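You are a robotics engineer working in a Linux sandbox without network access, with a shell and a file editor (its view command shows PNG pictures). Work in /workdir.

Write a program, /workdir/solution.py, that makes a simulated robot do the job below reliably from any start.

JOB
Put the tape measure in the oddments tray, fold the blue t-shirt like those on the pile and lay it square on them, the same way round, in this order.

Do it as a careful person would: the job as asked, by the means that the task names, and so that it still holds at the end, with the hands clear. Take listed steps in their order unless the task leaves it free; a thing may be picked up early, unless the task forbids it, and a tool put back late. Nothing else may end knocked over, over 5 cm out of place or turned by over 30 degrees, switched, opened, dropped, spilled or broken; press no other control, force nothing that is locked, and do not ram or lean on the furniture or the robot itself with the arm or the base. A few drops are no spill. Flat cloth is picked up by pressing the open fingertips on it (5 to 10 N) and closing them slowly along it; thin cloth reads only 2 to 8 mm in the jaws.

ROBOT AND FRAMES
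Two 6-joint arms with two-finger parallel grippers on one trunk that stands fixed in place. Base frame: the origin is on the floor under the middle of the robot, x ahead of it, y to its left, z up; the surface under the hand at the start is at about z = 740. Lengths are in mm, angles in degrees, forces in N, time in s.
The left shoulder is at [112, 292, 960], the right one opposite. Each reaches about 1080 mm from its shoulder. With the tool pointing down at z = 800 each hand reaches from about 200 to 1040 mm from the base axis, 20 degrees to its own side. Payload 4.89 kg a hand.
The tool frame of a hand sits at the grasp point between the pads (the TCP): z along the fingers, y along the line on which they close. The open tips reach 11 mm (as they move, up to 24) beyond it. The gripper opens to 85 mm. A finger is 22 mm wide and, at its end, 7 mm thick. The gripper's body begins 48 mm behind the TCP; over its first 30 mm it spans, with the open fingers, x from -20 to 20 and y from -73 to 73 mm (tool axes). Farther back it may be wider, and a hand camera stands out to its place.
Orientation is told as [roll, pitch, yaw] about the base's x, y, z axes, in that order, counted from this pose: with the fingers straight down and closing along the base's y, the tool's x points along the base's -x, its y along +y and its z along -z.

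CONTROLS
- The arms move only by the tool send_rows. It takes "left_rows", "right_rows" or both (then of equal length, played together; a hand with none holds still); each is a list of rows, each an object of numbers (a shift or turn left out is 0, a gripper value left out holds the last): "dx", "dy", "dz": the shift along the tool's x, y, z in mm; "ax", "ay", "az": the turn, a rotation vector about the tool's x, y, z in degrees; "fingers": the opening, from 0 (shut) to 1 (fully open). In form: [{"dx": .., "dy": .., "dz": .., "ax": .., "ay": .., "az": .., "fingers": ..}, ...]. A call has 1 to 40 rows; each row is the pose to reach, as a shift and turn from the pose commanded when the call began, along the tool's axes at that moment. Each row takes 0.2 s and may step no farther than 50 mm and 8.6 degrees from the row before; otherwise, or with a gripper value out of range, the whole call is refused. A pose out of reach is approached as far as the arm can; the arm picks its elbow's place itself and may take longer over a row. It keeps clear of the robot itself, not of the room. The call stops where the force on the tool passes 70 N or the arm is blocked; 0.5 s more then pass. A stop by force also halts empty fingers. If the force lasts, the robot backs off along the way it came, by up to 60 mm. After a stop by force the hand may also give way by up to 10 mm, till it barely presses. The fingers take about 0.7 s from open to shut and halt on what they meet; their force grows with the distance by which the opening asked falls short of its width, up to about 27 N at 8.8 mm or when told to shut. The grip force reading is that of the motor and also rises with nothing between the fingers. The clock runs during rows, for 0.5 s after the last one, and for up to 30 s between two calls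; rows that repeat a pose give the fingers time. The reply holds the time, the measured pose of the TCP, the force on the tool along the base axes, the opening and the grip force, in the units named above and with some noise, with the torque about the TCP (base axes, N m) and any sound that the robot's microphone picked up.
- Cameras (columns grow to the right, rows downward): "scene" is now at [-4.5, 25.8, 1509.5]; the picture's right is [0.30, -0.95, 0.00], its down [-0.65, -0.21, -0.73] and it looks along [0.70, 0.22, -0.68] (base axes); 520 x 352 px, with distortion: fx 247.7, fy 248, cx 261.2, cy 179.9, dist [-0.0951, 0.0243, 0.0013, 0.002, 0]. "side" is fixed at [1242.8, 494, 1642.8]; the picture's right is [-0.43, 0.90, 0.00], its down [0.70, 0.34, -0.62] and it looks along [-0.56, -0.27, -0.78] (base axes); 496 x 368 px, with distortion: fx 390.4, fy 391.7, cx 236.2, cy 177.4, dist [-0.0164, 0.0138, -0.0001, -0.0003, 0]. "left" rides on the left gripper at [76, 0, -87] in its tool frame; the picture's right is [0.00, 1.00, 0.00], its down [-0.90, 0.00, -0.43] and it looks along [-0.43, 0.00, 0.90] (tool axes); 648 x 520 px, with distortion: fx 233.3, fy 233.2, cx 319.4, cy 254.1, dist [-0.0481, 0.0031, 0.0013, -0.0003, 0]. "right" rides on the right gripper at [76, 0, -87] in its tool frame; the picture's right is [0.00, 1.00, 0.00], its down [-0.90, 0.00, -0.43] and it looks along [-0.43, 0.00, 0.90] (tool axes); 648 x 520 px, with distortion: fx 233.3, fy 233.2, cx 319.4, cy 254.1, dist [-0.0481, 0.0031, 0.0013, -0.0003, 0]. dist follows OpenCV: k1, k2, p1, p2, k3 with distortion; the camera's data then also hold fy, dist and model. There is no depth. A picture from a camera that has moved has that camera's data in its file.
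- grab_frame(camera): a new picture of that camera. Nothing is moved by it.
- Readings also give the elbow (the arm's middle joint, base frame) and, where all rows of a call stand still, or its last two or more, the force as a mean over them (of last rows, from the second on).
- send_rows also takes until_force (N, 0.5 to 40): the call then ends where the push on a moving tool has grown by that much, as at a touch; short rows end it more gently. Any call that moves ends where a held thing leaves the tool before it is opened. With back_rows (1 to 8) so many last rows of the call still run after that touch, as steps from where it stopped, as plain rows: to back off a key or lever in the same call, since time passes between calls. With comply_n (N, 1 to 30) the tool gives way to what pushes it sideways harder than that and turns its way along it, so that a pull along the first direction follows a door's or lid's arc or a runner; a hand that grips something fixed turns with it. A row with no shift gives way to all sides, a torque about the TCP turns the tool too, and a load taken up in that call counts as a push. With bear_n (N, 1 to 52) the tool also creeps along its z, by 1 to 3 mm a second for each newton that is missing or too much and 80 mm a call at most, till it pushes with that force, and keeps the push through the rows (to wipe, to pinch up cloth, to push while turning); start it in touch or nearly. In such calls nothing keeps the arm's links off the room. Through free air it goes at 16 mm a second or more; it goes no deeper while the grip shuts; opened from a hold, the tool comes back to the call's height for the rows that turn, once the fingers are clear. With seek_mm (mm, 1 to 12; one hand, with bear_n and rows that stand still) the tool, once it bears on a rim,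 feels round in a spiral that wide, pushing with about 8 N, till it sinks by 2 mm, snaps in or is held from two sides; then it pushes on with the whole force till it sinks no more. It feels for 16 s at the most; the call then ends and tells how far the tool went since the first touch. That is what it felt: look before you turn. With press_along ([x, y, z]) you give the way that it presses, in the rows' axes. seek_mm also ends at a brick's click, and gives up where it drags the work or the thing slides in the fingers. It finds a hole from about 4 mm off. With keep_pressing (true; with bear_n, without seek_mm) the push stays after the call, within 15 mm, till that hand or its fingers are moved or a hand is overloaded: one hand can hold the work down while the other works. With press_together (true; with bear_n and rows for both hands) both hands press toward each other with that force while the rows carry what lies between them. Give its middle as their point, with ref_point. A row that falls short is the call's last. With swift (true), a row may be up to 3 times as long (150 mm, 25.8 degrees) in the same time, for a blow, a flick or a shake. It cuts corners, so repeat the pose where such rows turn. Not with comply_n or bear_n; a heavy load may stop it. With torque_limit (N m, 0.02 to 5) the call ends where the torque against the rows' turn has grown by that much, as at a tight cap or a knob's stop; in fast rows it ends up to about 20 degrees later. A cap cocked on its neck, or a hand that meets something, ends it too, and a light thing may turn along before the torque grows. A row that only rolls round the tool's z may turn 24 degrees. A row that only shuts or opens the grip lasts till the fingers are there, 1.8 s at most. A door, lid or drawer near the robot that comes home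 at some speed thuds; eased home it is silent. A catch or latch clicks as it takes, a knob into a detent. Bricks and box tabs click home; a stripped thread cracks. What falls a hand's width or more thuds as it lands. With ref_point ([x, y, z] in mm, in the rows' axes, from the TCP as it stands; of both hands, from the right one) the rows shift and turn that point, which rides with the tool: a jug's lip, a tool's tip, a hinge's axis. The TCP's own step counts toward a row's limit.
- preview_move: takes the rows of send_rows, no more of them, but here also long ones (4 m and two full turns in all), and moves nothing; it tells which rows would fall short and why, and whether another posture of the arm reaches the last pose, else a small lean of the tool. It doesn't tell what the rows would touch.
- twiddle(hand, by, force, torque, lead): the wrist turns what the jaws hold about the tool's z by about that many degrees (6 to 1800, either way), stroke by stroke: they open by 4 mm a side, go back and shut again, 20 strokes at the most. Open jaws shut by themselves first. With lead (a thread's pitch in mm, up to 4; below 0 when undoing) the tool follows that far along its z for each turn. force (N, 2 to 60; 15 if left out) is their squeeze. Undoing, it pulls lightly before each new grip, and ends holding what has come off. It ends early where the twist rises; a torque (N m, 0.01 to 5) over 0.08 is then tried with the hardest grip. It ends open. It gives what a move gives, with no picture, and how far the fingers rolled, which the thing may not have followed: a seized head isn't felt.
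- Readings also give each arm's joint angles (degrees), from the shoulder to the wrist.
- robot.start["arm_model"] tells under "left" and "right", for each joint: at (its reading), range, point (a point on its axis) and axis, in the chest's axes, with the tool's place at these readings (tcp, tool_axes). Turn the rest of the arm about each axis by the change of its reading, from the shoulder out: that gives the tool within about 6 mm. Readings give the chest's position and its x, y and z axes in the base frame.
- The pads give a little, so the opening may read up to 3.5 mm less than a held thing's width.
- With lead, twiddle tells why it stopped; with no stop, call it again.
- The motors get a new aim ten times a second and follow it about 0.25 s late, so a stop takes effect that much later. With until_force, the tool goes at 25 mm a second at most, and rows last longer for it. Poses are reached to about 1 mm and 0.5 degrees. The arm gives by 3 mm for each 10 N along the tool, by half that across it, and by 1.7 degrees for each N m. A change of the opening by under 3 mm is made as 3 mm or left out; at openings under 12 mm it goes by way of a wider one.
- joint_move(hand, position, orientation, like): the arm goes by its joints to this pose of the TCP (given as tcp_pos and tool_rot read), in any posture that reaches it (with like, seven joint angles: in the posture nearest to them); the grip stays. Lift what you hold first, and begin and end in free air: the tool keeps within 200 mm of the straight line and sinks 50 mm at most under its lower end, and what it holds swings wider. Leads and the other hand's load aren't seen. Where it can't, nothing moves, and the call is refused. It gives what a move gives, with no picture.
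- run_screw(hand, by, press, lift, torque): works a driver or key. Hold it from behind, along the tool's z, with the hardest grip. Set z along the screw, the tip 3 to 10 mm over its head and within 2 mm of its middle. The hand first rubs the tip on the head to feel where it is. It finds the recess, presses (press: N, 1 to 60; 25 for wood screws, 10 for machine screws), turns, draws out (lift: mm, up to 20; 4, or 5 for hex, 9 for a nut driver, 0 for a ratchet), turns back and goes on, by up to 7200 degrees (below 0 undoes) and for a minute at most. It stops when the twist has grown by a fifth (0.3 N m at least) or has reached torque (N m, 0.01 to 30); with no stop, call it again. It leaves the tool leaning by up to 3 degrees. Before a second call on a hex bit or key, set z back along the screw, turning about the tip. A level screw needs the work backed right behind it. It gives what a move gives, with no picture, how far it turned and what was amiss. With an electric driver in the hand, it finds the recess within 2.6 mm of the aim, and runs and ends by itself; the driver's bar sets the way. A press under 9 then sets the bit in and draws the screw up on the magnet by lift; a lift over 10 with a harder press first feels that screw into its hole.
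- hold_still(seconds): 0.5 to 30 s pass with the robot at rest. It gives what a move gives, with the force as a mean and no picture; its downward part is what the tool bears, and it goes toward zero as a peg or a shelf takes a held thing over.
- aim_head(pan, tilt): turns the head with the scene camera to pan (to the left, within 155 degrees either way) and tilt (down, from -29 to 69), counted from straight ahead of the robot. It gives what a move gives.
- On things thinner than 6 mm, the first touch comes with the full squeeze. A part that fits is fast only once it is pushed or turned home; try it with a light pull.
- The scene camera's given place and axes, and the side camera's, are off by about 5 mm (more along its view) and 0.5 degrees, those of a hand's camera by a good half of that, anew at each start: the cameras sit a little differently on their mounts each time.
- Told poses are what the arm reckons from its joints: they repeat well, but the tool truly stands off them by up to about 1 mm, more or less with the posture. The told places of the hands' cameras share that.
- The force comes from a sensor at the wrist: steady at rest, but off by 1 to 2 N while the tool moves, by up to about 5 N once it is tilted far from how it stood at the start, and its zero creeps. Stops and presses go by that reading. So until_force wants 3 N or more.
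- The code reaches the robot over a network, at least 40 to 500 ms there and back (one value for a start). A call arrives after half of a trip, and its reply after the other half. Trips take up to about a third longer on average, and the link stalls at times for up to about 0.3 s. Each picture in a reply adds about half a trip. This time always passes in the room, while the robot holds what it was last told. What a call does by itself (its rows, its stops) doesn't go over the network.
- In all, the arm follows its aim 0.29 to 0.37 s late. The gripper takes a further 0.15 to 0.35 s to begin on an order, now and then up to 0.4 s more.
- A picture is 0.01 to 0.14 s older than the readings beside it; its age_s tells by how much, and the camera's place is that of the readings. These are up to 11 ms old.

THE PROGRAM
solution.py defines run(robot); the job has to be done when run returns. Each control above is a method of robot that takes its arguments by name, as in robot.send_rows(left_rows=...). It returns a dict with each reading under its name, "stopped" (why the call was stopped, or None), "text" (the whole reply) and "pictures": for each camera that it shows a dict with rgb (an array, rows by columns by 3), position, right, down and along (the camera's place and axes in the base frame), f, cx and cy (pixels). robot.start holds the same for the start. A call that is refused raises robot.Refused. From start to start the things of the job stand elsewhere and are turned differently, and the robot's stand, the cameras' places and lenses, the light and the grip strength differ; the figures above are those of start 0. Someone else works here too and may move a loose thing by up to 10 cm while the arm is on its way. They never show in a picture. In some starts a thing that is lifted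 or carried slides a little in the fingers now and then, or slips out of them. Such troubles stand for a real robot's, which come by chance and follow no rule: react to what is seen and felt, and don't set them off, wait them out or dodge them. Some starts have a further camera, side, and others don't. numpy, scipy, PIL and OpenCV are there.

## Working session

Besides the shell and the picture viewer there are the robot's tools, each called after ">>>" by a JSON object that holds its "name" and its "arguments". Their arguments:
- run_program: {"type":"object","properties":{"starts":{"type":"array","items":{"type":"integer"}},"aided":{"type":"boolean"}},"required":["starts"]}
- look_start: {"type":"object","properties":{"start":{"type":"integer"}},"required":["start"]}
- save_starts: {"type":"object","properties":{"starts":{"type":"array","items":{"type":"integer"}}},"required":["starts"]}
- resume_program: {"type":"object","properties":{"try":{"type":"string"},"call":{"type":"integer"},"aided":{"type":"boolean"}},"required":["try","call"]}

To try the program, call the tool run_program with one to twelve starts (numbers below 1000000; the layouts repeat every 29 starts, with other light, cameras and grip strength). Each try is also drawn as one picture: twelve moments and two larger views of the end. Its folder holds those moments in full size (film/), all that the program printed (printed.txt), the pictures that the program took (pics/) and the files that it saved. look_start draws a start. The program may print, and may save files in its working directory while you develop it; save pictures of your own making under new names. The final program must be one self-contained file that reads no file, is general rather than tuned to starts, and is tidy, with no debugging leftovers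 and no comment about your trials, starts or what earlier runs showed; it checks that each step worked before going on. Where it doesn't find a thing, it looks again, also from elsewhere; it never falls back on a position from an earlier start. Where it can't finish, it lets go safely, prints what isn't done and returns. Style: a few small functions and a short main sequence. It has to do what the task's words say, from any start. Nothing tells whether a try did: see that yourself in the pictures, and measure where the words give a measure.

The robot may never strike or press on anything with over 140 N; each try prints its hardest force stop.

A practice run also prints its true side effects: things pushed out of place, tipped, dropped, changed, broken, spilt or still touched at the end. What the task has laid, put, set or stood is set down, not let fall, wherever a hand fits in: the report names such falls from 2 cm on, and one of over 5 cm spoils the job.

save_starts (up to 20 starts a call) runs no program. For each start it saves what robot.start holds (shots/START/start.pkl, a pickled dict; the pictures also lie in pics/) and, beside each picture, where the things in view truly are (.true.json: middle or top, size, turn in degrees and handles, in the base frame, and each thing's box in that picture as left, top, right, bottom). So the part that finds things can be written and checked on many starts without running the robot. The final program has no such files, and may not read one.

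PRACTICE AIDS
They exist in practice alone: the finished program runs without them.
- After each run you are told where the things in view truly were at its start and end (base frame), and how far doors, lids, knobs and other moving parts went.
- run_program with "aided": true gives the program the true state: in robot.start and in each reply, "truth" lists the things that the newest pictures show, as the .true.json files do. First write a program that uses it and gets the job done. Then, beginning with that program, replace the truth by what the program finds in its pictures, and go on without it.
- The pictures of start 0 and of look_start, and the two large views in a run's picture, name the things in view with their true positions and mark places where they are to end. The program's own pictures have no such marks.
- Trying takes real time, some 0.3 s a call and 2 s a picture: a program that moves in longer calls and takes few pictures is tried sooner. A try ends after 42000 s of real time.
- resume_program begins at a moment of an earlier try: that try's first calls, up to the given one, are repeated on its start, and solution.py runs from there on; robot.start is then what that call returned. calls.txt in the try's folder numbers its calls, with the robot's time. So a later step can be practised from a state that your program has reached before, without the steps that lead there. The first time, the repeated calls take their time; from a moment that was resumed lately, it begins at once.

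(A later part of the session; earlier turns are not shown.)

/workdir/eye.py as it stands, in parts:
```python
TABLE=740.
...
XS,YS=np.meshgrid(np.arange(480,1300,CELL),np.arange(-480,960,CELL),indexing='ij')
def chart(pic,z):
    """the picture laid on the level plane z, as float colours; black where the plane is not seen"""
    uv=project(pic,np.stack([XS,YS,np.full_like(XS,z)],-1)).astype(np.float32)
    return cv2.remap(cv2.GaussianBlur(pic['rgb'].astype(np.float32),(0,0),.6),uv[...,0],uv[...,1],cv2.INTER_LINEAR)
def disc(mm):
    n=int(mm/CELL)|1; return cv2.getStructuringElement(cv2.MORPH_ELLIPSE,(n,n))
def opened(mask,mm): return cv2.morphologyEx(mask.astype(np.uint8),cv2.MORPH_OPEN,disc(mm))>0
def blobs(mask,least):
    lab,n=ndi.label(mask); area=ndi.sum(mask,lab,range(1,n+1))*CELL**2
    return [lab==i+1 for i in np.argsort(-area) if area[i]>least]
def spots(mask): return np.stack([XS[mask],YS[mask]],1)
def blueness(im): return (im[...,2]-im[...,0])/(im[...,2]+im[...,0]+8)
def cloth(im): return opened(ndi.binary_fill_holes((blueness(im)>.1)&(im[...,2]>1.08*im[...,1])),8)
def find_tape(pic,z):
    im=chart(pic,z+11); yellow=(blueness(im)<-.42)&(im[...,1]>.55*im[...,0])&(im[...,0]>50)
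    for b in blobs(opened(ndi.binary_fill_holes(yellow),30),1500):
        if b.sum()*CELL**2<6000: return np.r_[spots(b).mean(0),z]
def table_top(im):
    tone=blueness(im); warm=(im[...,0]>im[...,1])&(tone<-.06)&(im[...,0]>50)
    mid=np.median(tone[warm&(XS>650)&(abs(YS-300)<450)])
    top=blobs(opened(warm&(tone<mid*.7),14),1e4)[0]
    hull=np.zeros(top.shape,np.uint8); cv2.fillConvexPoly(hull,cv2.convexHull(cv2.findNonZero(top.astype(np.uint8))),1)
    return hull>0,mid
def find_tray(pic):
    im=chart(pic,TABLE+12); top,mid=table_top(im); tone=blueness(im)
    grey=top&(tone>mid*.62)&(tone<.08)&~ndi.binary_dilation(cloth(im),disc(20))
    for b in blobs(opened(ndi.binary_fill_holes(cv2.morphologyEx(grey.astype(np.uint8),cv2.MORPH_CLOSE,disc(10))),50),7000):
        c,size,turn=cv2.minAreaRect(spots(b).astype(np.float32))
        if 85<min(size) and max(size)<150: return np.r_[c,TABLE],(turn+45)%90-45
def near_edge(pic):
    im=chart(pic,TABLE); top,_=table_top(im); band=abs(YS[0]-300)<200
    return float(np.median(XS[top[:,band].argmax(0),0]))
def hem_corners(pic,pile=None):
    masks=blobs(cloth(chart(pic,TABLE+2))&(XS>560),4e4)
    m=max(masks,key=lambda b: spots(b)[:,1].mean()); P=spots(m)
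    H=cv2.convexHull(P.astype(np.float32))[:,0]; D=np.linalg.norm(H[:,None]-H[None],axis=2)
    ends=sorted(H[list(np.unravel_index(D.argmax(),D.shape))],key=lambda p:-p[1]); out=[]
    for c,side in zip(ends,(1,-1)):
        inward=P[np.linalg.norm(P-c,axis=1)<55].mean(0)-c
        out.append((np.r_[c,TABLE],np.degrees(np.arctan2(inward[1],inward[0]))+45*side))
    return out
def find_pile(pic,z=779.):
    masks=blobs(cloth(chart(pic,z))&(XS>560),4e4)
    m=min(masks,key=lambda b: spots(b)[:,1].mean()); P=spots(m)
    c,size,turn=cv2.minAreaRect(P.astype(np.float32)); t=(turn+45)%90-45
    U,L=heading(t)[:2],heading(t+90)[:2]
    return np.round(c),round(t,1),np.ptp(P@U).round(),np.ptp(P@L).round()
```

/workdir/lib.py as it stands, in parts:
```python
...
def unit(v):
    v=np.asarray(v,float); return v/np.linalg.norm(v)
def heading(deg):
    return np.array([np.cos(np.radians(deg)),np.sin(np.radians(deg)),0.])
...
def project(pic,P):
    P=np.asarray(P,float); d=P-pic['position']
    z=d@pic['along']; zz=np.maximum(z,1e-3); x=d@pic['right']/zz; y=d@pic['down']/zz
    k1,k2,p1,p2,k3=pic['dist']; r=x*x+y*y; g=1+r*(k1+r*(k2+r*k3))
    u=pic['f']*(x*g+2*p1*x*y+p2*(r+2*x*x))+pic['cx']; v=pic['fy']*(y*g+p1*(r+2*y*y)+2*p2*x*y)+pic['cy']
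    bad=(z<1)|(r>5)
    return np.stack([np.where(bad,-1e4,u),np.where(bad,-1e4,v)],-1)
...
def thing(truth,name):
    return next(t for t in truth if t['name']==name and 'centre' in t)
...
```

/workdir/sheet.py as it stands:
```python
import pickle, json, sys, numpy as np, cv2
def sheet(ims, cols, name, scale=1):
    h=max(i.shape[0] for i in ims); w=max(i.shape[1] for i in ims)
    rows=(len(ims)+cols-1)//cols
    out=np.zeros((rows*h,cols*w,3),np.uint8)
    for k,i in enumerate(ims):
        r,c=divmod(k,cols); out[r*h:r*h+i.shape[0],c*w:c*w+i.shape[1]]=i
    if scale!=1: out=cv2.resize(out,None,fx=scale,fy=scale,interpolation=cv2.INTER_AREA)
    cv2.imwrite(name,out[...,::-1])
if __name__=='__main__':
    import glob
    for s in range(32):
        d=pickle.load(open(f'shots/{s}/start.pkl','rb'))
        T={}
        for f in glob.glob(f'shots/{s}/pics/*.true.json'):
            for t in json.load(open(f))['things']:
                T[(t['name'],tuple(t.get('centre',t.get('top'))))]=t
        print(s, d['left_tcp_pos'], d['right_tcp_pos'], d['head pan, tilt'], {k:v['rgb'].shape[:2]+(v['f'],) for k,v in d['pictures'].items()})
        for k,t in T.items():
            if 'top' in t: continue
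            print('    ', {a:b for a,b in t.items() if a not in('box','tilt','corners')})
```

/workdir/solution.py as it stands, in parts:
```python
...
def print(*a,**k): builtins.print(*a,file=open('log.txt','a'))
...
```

View /workdir/v/t.png

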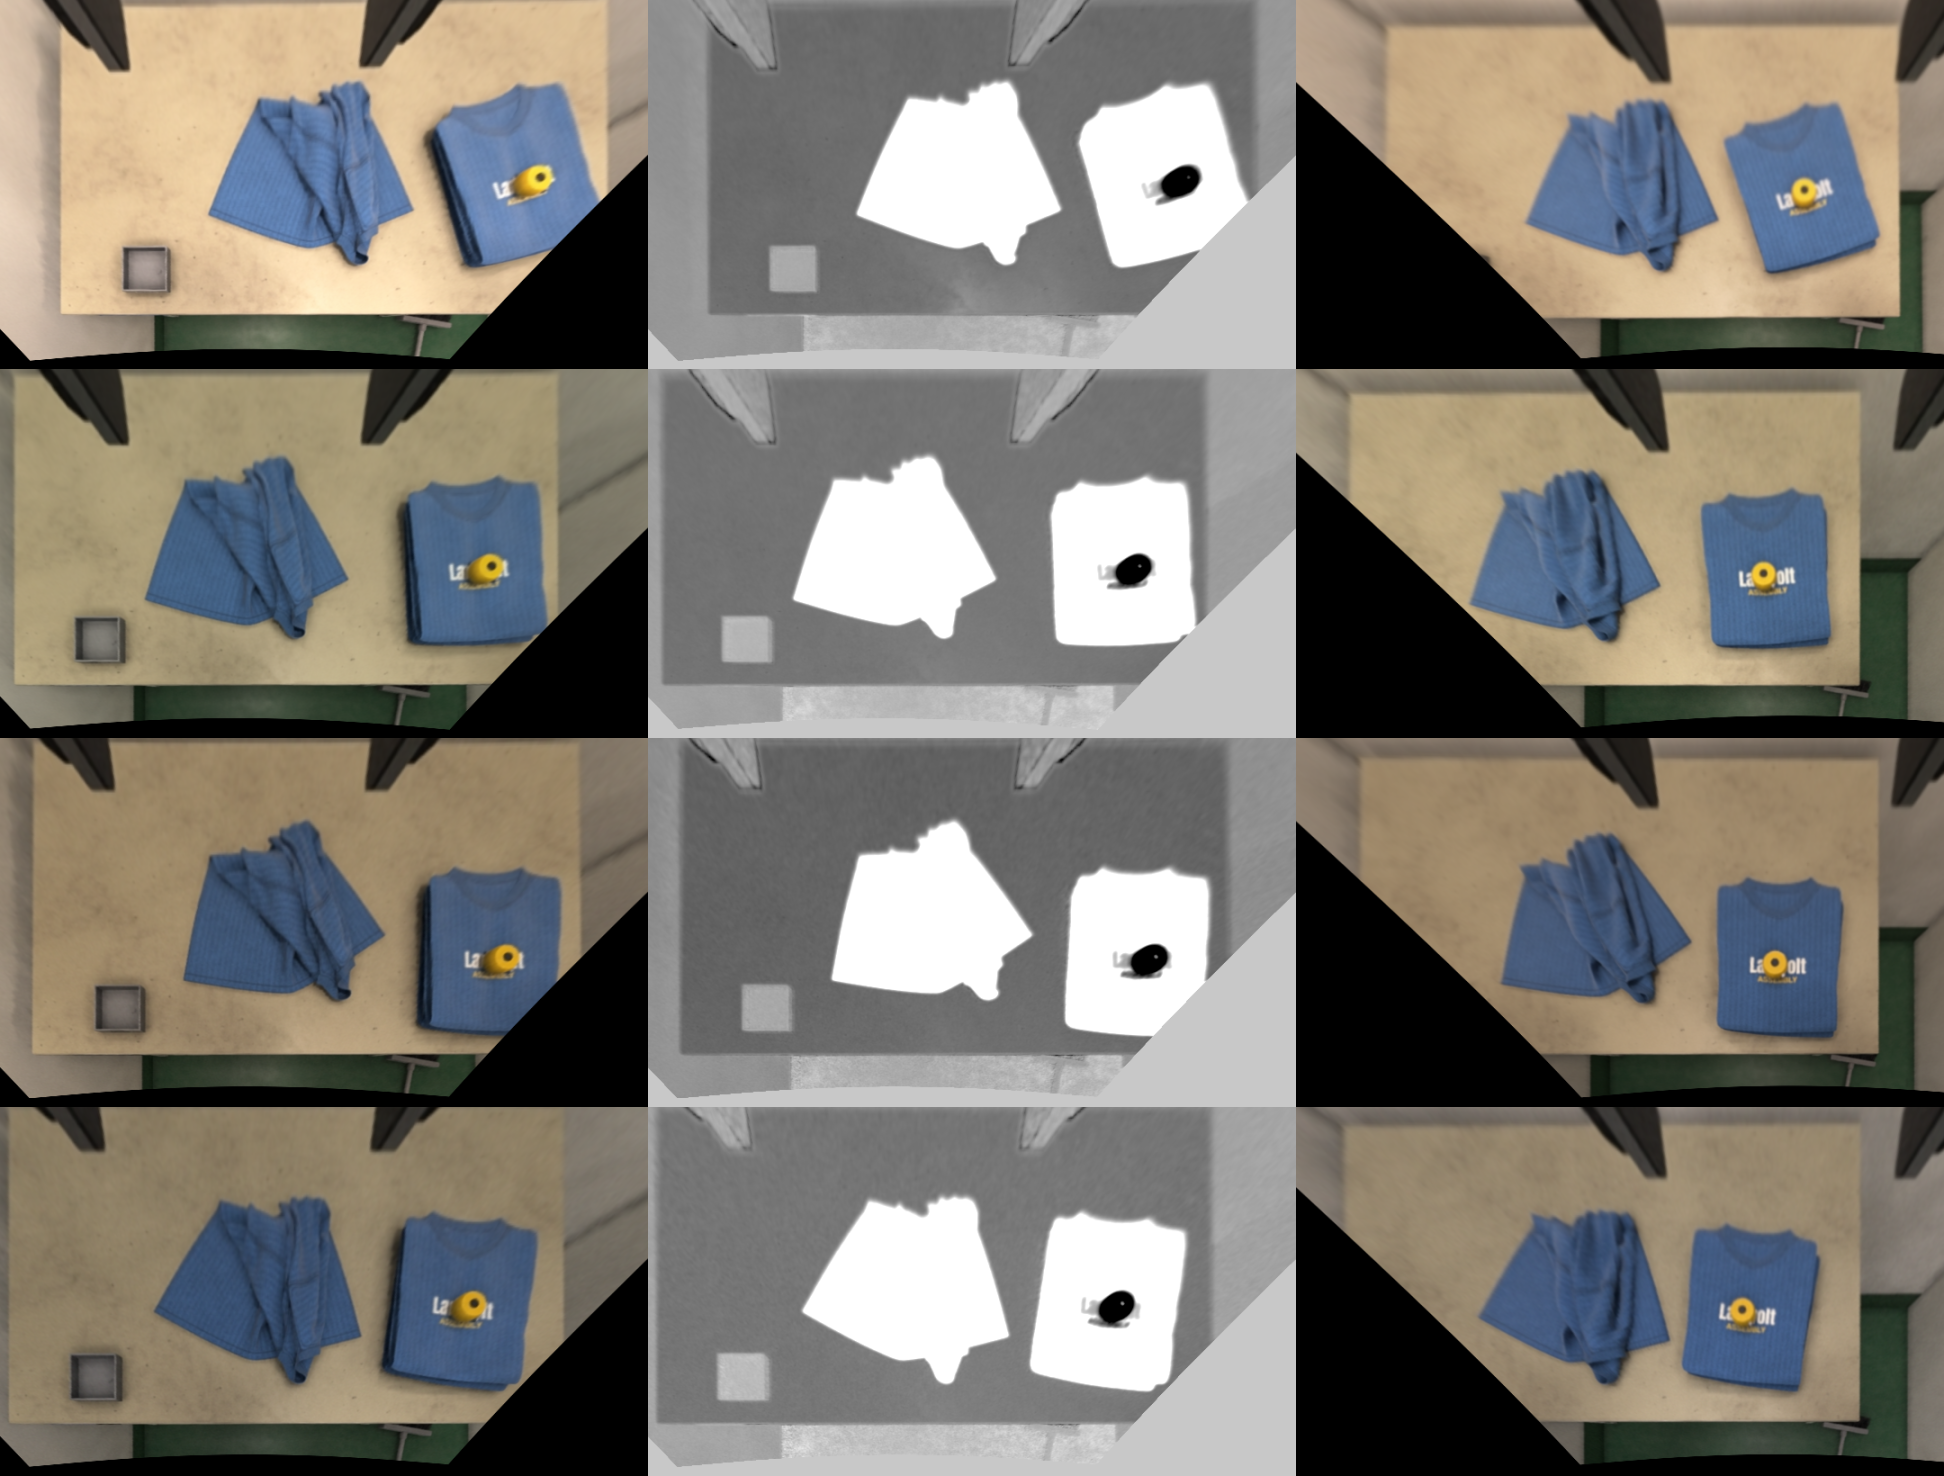

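```bash
cd /workdir; cat > tmp1.py <<'E'
import pickle,numpy as np,os,json,glob
from lib import *
from sheet import sheet
ims=[]
def local(pic,c,t,z,mm=1.):
    u=np.arange(230,-230,-mm); l=np.arange(190,-190,-mm); Uu,Ll=np.meshgrid(u,l,indexing='ij')
    P=np.array([c[0],c[1],z])+Uu[...,None]*heading(t)+Ll[...,None]*heading(t+90)
    uv=project(pic,P).astype(np.float32); im=cv2.remap(pic['rgb'],uv[...,0],uv[...,1],cv2.INTER_CUBIC)
    cv2.rectangle(im,(190-143,230-186),(190+143,230+186),(255,0,0),1); return im
for s,c,t in((0,(907,-162),18),(2,(874,-82),4),(5,(818,-153),0)):
    st=pickle.load(open(f'shots/{s}/start.pkl','rb'))['pictures']
    for p in [pickle.load(open(f'runs/005_start{s}/{n}.pkl','rb')) for n in('s_right','s_left')]+[st['right'],st['side'],st['scene']]:
        ims.append(local(p,c,t,775)); print(p['position'])
    print([t for f in glob.glob(f'/workdir/shots/{s}/pics/*.true.json') for t in json.load(open(f))['things'] if t['name'].startswith('folded')])
sheet(ims,5,'v/t.png',1)
E
python3 tmp1.py
```

```text
[ 572.9 -119.9 1211.7]
[ 572.9  420.4 1211.3]
[ 564.5  -87.8 1085.2]
[1242.8  494.  1642.8]
[  -4.5   25.8 1509.5]
[{'name': 'folded works t-shirt', 'centre': [907.0, -162.0, 769.0], 'size': [286.0, 372.0, 20.0], 'yaw': -72.0, 'tilt': 0, 'foot_top_z': [760.0, 779.0], 'box': [-5, 157, 137, 278]}, {'name': 'folded works t-shirt', 'centre': [911.0, -169.0, 749.0], 'size': [286.0, 372.0, 20.0], 'yaw': -75.0, 'tilt': 0, 'foot_top_z': [736.0, 762.0], 'box': [40, 171, 138, 280]}, {'name': 'folded works t-shirt', 'centre': [907.0, -162.0, 769.0], 'size': [286.0, 372.0, 20.0], 'yaw': -72.0, 'tilt': 0, 'foot_top_z': [760.0, 779.0], 'box': [328, 154, 409, 208]}, {'name': 'folded works t-shirt', 'centre': [911.0, -169.0, 749.0], 'size': [286.0, 372.0, 20.0],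 'yaw': -75.0, 'tilt': 0, 'foot_top_z': [736.0, 762.0], 'box': [333, 177, 408, 213]}, {'name': 'folded works t-shirt', 'centre': [907.0, -162.0, 769.0], 'size': [286.0, 372.0, 20.0], 'yaw': -72.0, 'tilt': 0, 'foot_top_z': [760.0, 779.0], 'box': [165, 245, 369, 404]}, {'name': 'folded works t-shirt', 'centre': [911.0, -169.0, 749.0], 'size': [286.0, 372.0, 20.0], 'yaw': -75.0, 'tilt': 0, 'foot_top_z': [736.0, 762.0], 'box': [169, 240, 336, 286]}, {'name': 'folded works t-shirt', 'centre': [907.0, -162.0, 769.0], 'size': [286.0, 372.0, 20.0], 'yaw': -72.0, 'tilt': 0, 'foot_top_z': [760.0, 779.0], 'box': [-29, 300, 97, 425]}, {'name': 'folded works t-shirt', 'centre': [911.0, -169.0, 749.0], 'size': [286.0, 372.0, 20.0], 'yaw': -75.0, 'tilt': 0, 'foot_top_z': [736.0, 762.0], 'box': [-29, 293, 99, 370]}]
[ 573.9 -120.4 1211.5]
[ 572.4  421.1 1211. ]
[ 482.8   42.4 1105.4]
[1014.8 -467.  1927.7]
[  -3.4   26.9 1512.2]
[{'name': 'folded works t-shirt', 'centre': [874.0, -82.0, 769.0], 'size': [286.0, 372.0, 20.0], 'yaw': -86.0, 'tilt': 0, 'foot_top_z': [760.0, 779.0], 'box': [175, 249, 333, 374]}, {'name': 'folded works t-shirt', 'centre': [879.0, -86.0, 749.0], 'size': [286.0, 372.0, 20.0], 'yaw': -89.0, 'tilt': 0, 'foot_top_z': [736.0, 762.0], 'box': [172, 289, 329, 374]}, {'name': 'folded works t-shirt', 'centre': [874.0, -82.0, 769.0], 'size': [286.0, 372.0, 20.0], 'yaw': -86.0, 'tilt': 0, 'foot_top_z': [760.0, 779.0], 'box': [325, 163, 410, 233]}, {'name': 'folded works t-shirt', 'centre': [879.0, -86.0, 749.0], 'size': [286.0, 372.0, 20.0], 'yaw': -89.0, 'tilt': 0, 'foot_top_z': [736.0, 762.0], 'box': [323, 175, 408, 239]}, {'name': 'folded works t-shirt', 'centre': [874.0, -82.0, 769.0], 'size': [286.0, 372.0, 20.0], 'yaw': -86.0, 'tilt': 0, 'foot_top_z': [760.0, 779.0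], 'box': [164, 277, 329, 406]}, {'name': 'folded works t-shirt', 'centre': [879.0, -86.0, 749.0], 'size': [286.0, 372.0, 20.0], 'yaw': -89.0, 'tilt': 0, 'foot_top_z': [736.0, 762.0], 'box': [168, 270, 319, 297]}, {'name': 'folded works t-shirt', 'centre': [874.0, -82.0, 769.0], 'size': [286.0, 372.0, 20.0], 'yaw': -86.0, 'tilt': 0, 'foot_top_z': [760.0, 779.0], 'box': [-18, 323, 147, 422]}, {'name': 'folded works t-shirt', 'centre': [879.0, -86.0, 749.0], 'size': [286.0, 372.0, 20.0], 'yaw': -89.0, 'tilt': 0, 'foot_top_z': [736.0, 762.0], 'box': [-11, 316, 114, 351]}]
[ 572.8 -120.  1212. ]
[ 572.3  420.3 1211.5]
[ 483.3  -28.8 1143. ]
[1323.5  458.  1597.2]
[  -2.5   27.9 1514.7]
[{'name': 'folded works t-shirt', 'centre': [818.0, -153.0, 769.0], 'size': [286.0, 372.0, 20.0], 'yaw': -90.0, 'tilt': 0, 'foot_top_z': [760.0, 779.0], 'box': [-19, 167, 136, 288]}, {'name': 'folded works t-shirt', 'centre': [824.0, -162.0, 749.0], 'size': [286.0, 372.0, 20.0], 'yaw': -92.0, 'tilt': 0, 'foot_top_z': [736.0, 762.0], 'box': [13, 188, 138, 290]}, {'name': 'folded works t-shirt', 'centre': [818.0, -153.0, 769.0], 'size': [286.0, 372.0, 20.0], 'yaw': -90.0, 'tilt': 0, 'foot_top_z': [760.0, 779.0], 'box': [333, 180, 414, 256]}, {'name': 'folded works t-shirt', 'centre': [824.0, -162.0, 749.0], 'size': [286.0, 372.0, 20.0], 'yaw': -92.0, 'tilt': 0, 'foot_top_z': [736.0, 762.0], 'box': [332, 201, 412, 262]}, {'name': 'folded works t-shirt', 'centre': [818.0, -153.0, 769.0], 'size': [286.0, 372.0, 20.0], 'yaw': -90.0, 'tilt': 0, 'foot_top_z': [760.0, 779.0], 'box': [171, 241, 326, 378]}, {'name': 'folded works t-shirt', 'centre': [824.0, -162.0, 749.0], 'size': [286.0, 372.0, 20.0], 'yaw': -92.0, 'tilt': 0, 'foot_top_z': [736.0, 762.0], 'box': [176, 235, 324, 249]}, {'name': 'folded works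 t-shirt', 'centre': [818.0, -153.0, 769.0], 'size': [286.0, 372.0, 20.0], 'yaw': -90.0, 'tilt': 0, 'foot_top_z': [760.0, 779.0], 'box': [-29, 204, 91, 356]}, {'name': 'folded works t-shirt', 'centre': [824.0, -162.0, 749.0], 'size': [286.0, 372.0, 20.0], 'yaw': -92.0, 'tilt': 0, 'foot_top_z': [736.0, 762.0], 'box': [-29, 197, 94, 344]}]
```

View /workdir/v/t.png

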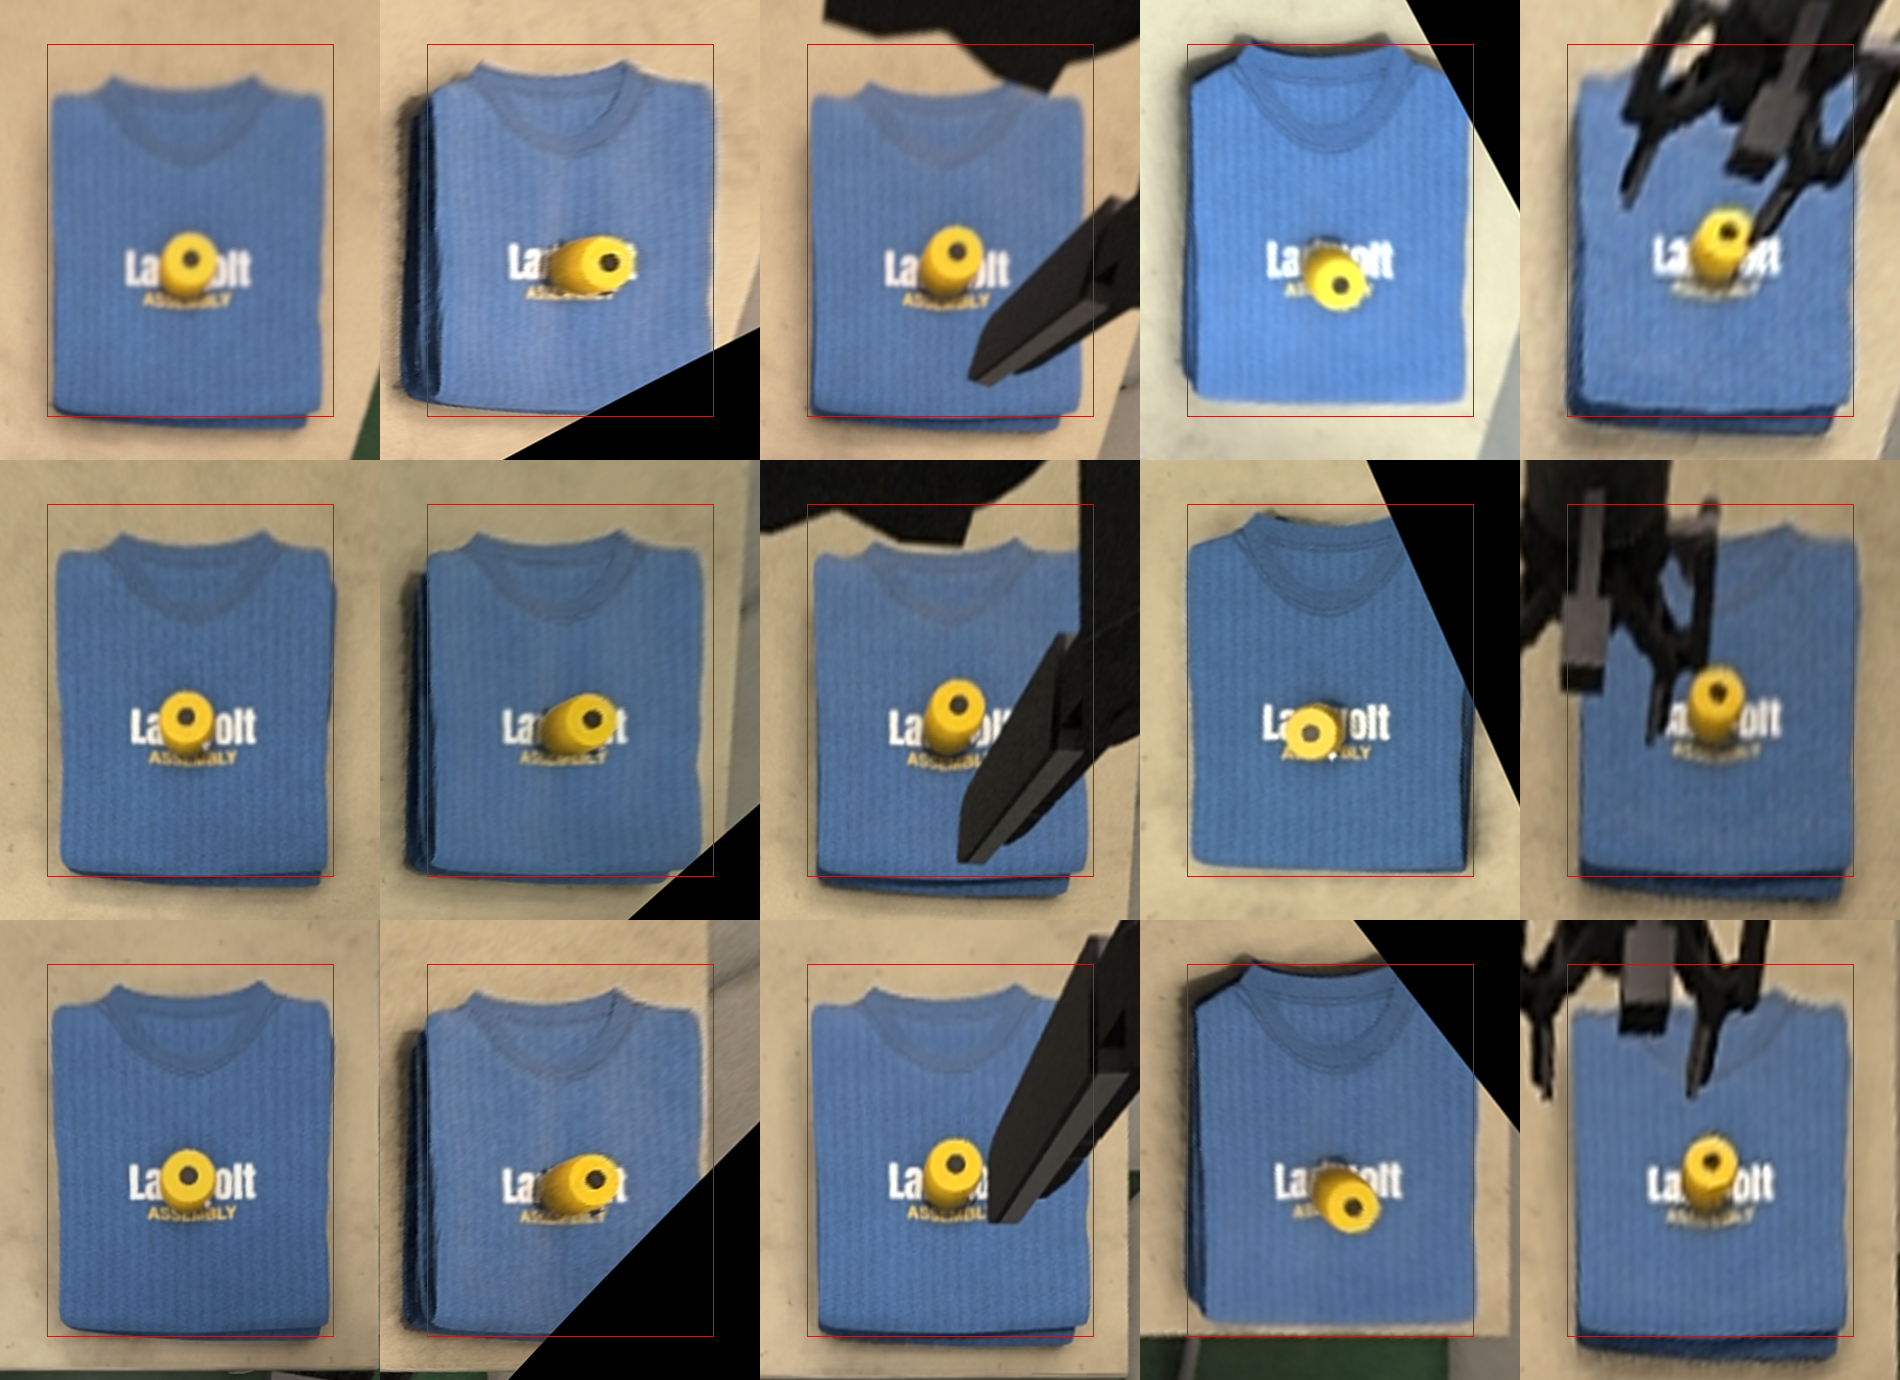

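```bash
cd /workdir; python3 - <<'E'
s=open('eye.py').read()
s=s[:s.index('def find_tray')]+'''def find_tray(pic):
    im=chart(pic,TABLE+12); top,mid=table_top(im); tone=blueness(im)
    grey=top&(XS<1100)&(tone>mid*.62)&(tone<.08)&~ndi.binary_dilation(cloth(im),disc(20))
    for b in blobs(opened(ndi.binary_fill_holes(cv2.morphologyEx(grey.astype(np.uint8),cv2.MORPH_CLOSE,disc(10))),50),7000):
        c,size,turn=cv2.minAreaRect(spots(b).astype(np.float32))
        if 85<min(size) and max(size)<150 and np.median(im[b])>.3*np.median(im[top]):
            box=cv2.minAreaRect(spots(ndi.binary_dilation(b,disc(24))&grey).astype(np.float32))
            return np.r_[spots(b).mean(0),TABLE],(box[2]+45)%90-45
def near_edge(pic):
    im=chart(pic,TABLE); top,_=table_top(im); band=abs(YS[0]-300)<200
    return float(np.median(XS[top[:,band].argmax(0),0]))
def hem_corners(pic,pile=None):
    masks=blobs(cloth(chart(pic,TABLE+2))&(XS>560),4e4)
    m=max(masks,key=lambda b: spots(b)[:,1].mean()); P=spots(m)
    H=cv2.convexHull(P.astype(np.float32))[:,0]; D=np.linalg.norm(H[:,None]-H[None],axis=2)
    ends=sorted(H[list(np.unravel_index(D.argmax(),D.shape))],key=lambda p:-p[1]); out=[]
    for c,side in zip(ends,(1,-1)):
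        inward=P[np.linalg.norm(P-c,axis=1)<55].mean(0)-c
        out.append((np.r_[c-5*unit(inward),TABLE],np.degrees(np.arctan2(inward[1],inward[0]))+45*side))
    return out
def find_pile(pic,z=760.):
    masks=blobs(cloth(chart(pic,z))&(XS>560),4e4)
    m=min(masks,key=lambda b: spots(b)[:,1].mean()); P=spots(m)
    c,size,turn=cv2.minAreaRect(P.astype(np.float32)); t=(turn+45)%90-45
    return np.r_[c,779],t
'''
open('eye.py','w').write(s)
E
cat > tmp1.py <<'E'
import pickle,numpy as np,os,json,glob
from lib import *
from scipy import ndimage as ndi
exec(open('eye.py').read())
np.set_printoptions(precision=1,suppress=True)
for s in (0,1,2,3,4,5,7,8,9,11,14,18):
    l,r=[pickle.load(open(f'runs/005_start{s}/{n}.pkl','rb')) for n in('s_left','s_right')]
    T=l['truth']+[t for f in glob.glob(f'/workdir/shots/{s}/pics/*.true.json') for t in json.load(open(f))['things']]
    sh=thing(T,'blue works t-shirt'); A,B=np.array(sh['own_corners'][:2]); yaw=np.degrees(np.arctan2(*(A-B)[1::-1]))-90
    (a,ya),(b,yb)=hem_corners(l); tr=find_tray(l); tt=next(t for t in T if t['name']=='oddments tray' and 'top' in t)['top']
    P=[(t['centre'],round(t['yaw']+90,1)) for t in T if t['name'].startswith('folded') and 'centre' in t and t['centre'][2]>760][:1]
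    print(s,'tape',(find_tape(r,779)-thing(T,'tape measure')['centre'])[:2],'tray',(tr[0]-tt)[:2],round(tr[1]),'edge',near_edge(l),'hem',(a-A)[:2],(b-B)[:2],round(ya-yaw),round(yb-yaw),'pile',find_pile(r)[0][:2],round(find_pile(r)[1]),P)
E
python3 tmp1.py
```

```text
0 tape [-7.2  0.4] tray [ 1.2 -3.7] 0 edge 598.0 hem [-4.1 -6.5] [7.8 1.2] -21 30 pile [ 892.6 -168.2] 18 [([907.0, -162.0, 769.0], 18.0)]
1 tape [2.6 3.2] tray [0.7 5.3] 0 edge 596.0 hem [-2.3 -1.6] [3.7 3.2] -21 26 pile [ 847.  -170.9] 5 [([852.0, -169.0, 769.0], 5.0)]
2 tape [-2.9 -1.7] tray [-2. -1.] 0 edge 596.0 hem [-4.2 -2.5] [-0.1  3.1] -24 27 pile [862.9 -87.8] 4 [([874.0, -82.0, 769.0], 4.0)]
3 tape [-0.4  3.4] tray [-1.3  5.2] 0 edge 596.0 hem [-2.8  0.1] [-0.6  3. ] -23 25 pile [ 820.9 -113.2] -2 [([829.0, -115.0, 769.0], -1.0)]
4 tape [-1.2 -0.6] tray [-3.2 -1.5] 0 edge 598.0 hem [-6.1 -2.5] [ 0.6 -1.8] -22 27 pile [ 880. -110.] 0 [([889.0, -109.0, 769.0], 1.0)]
5 tape [ 0.9 -0.3] tray [2.1 1.1] 0 edge 598.0 hem [-2.1 -2.5] [1.5 3.2] -22 26 pile [ 814. -156.] 0 [([818.0, -153.0, 769.0], 0.0)]
7 tape [ 2.  -0.3] tray [3.7 5.6] 0 edge 596.0 hem [ 7.7 -2. ] [ 1.1 -7. ] -28 23 pile [ 842.5 -197.7] 2 [([847.0, -194.0, 769.0], 2.0)]
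8 tape [-1.4 -1.6] tray [-1.9  7.9] 0 edge 592.0 hem [ 1.  -2.1] [-5.5  3.6] -28 21 pile [ 903.1 -125.5] -1 []
9 tape [-3.1 -2.5] tray [ 3.1 -0. ] 0 edge 648.0 hem [ 3.6 -3.2] [-3.2  0.5] -27 20 pile [ 923.4 -180.3] -5 []
11 tape [0.9 1.3] tray [ 5.4 -3.3] 0 edge 600.0 hem [ 5.9 -8. ] [-1.2 -6.9] -28 22 pile [ 862.6 -148.1] 8 [([869.0, -144.0, 769.0], 8.0)]
14 tape [ 3.5 -1.3] tray [-0.9  7.2] 0 edge 596.0 hem [3.1 1.9] [-1.4 -2.4] -28 23 pile [866.  -47.7] -6 [([870.0, -45.0, 769.0], -6.0)]
18 tape [-1.3 -1. ] tray [0.4 1.1] 0 edge 596.0 hem [-2.  -2.4] [ 5.8 -4.8] -23 29 pile [ 822.5 -167. ] -9 [([830.0, -165.0, 769.0], -9.0)]
```

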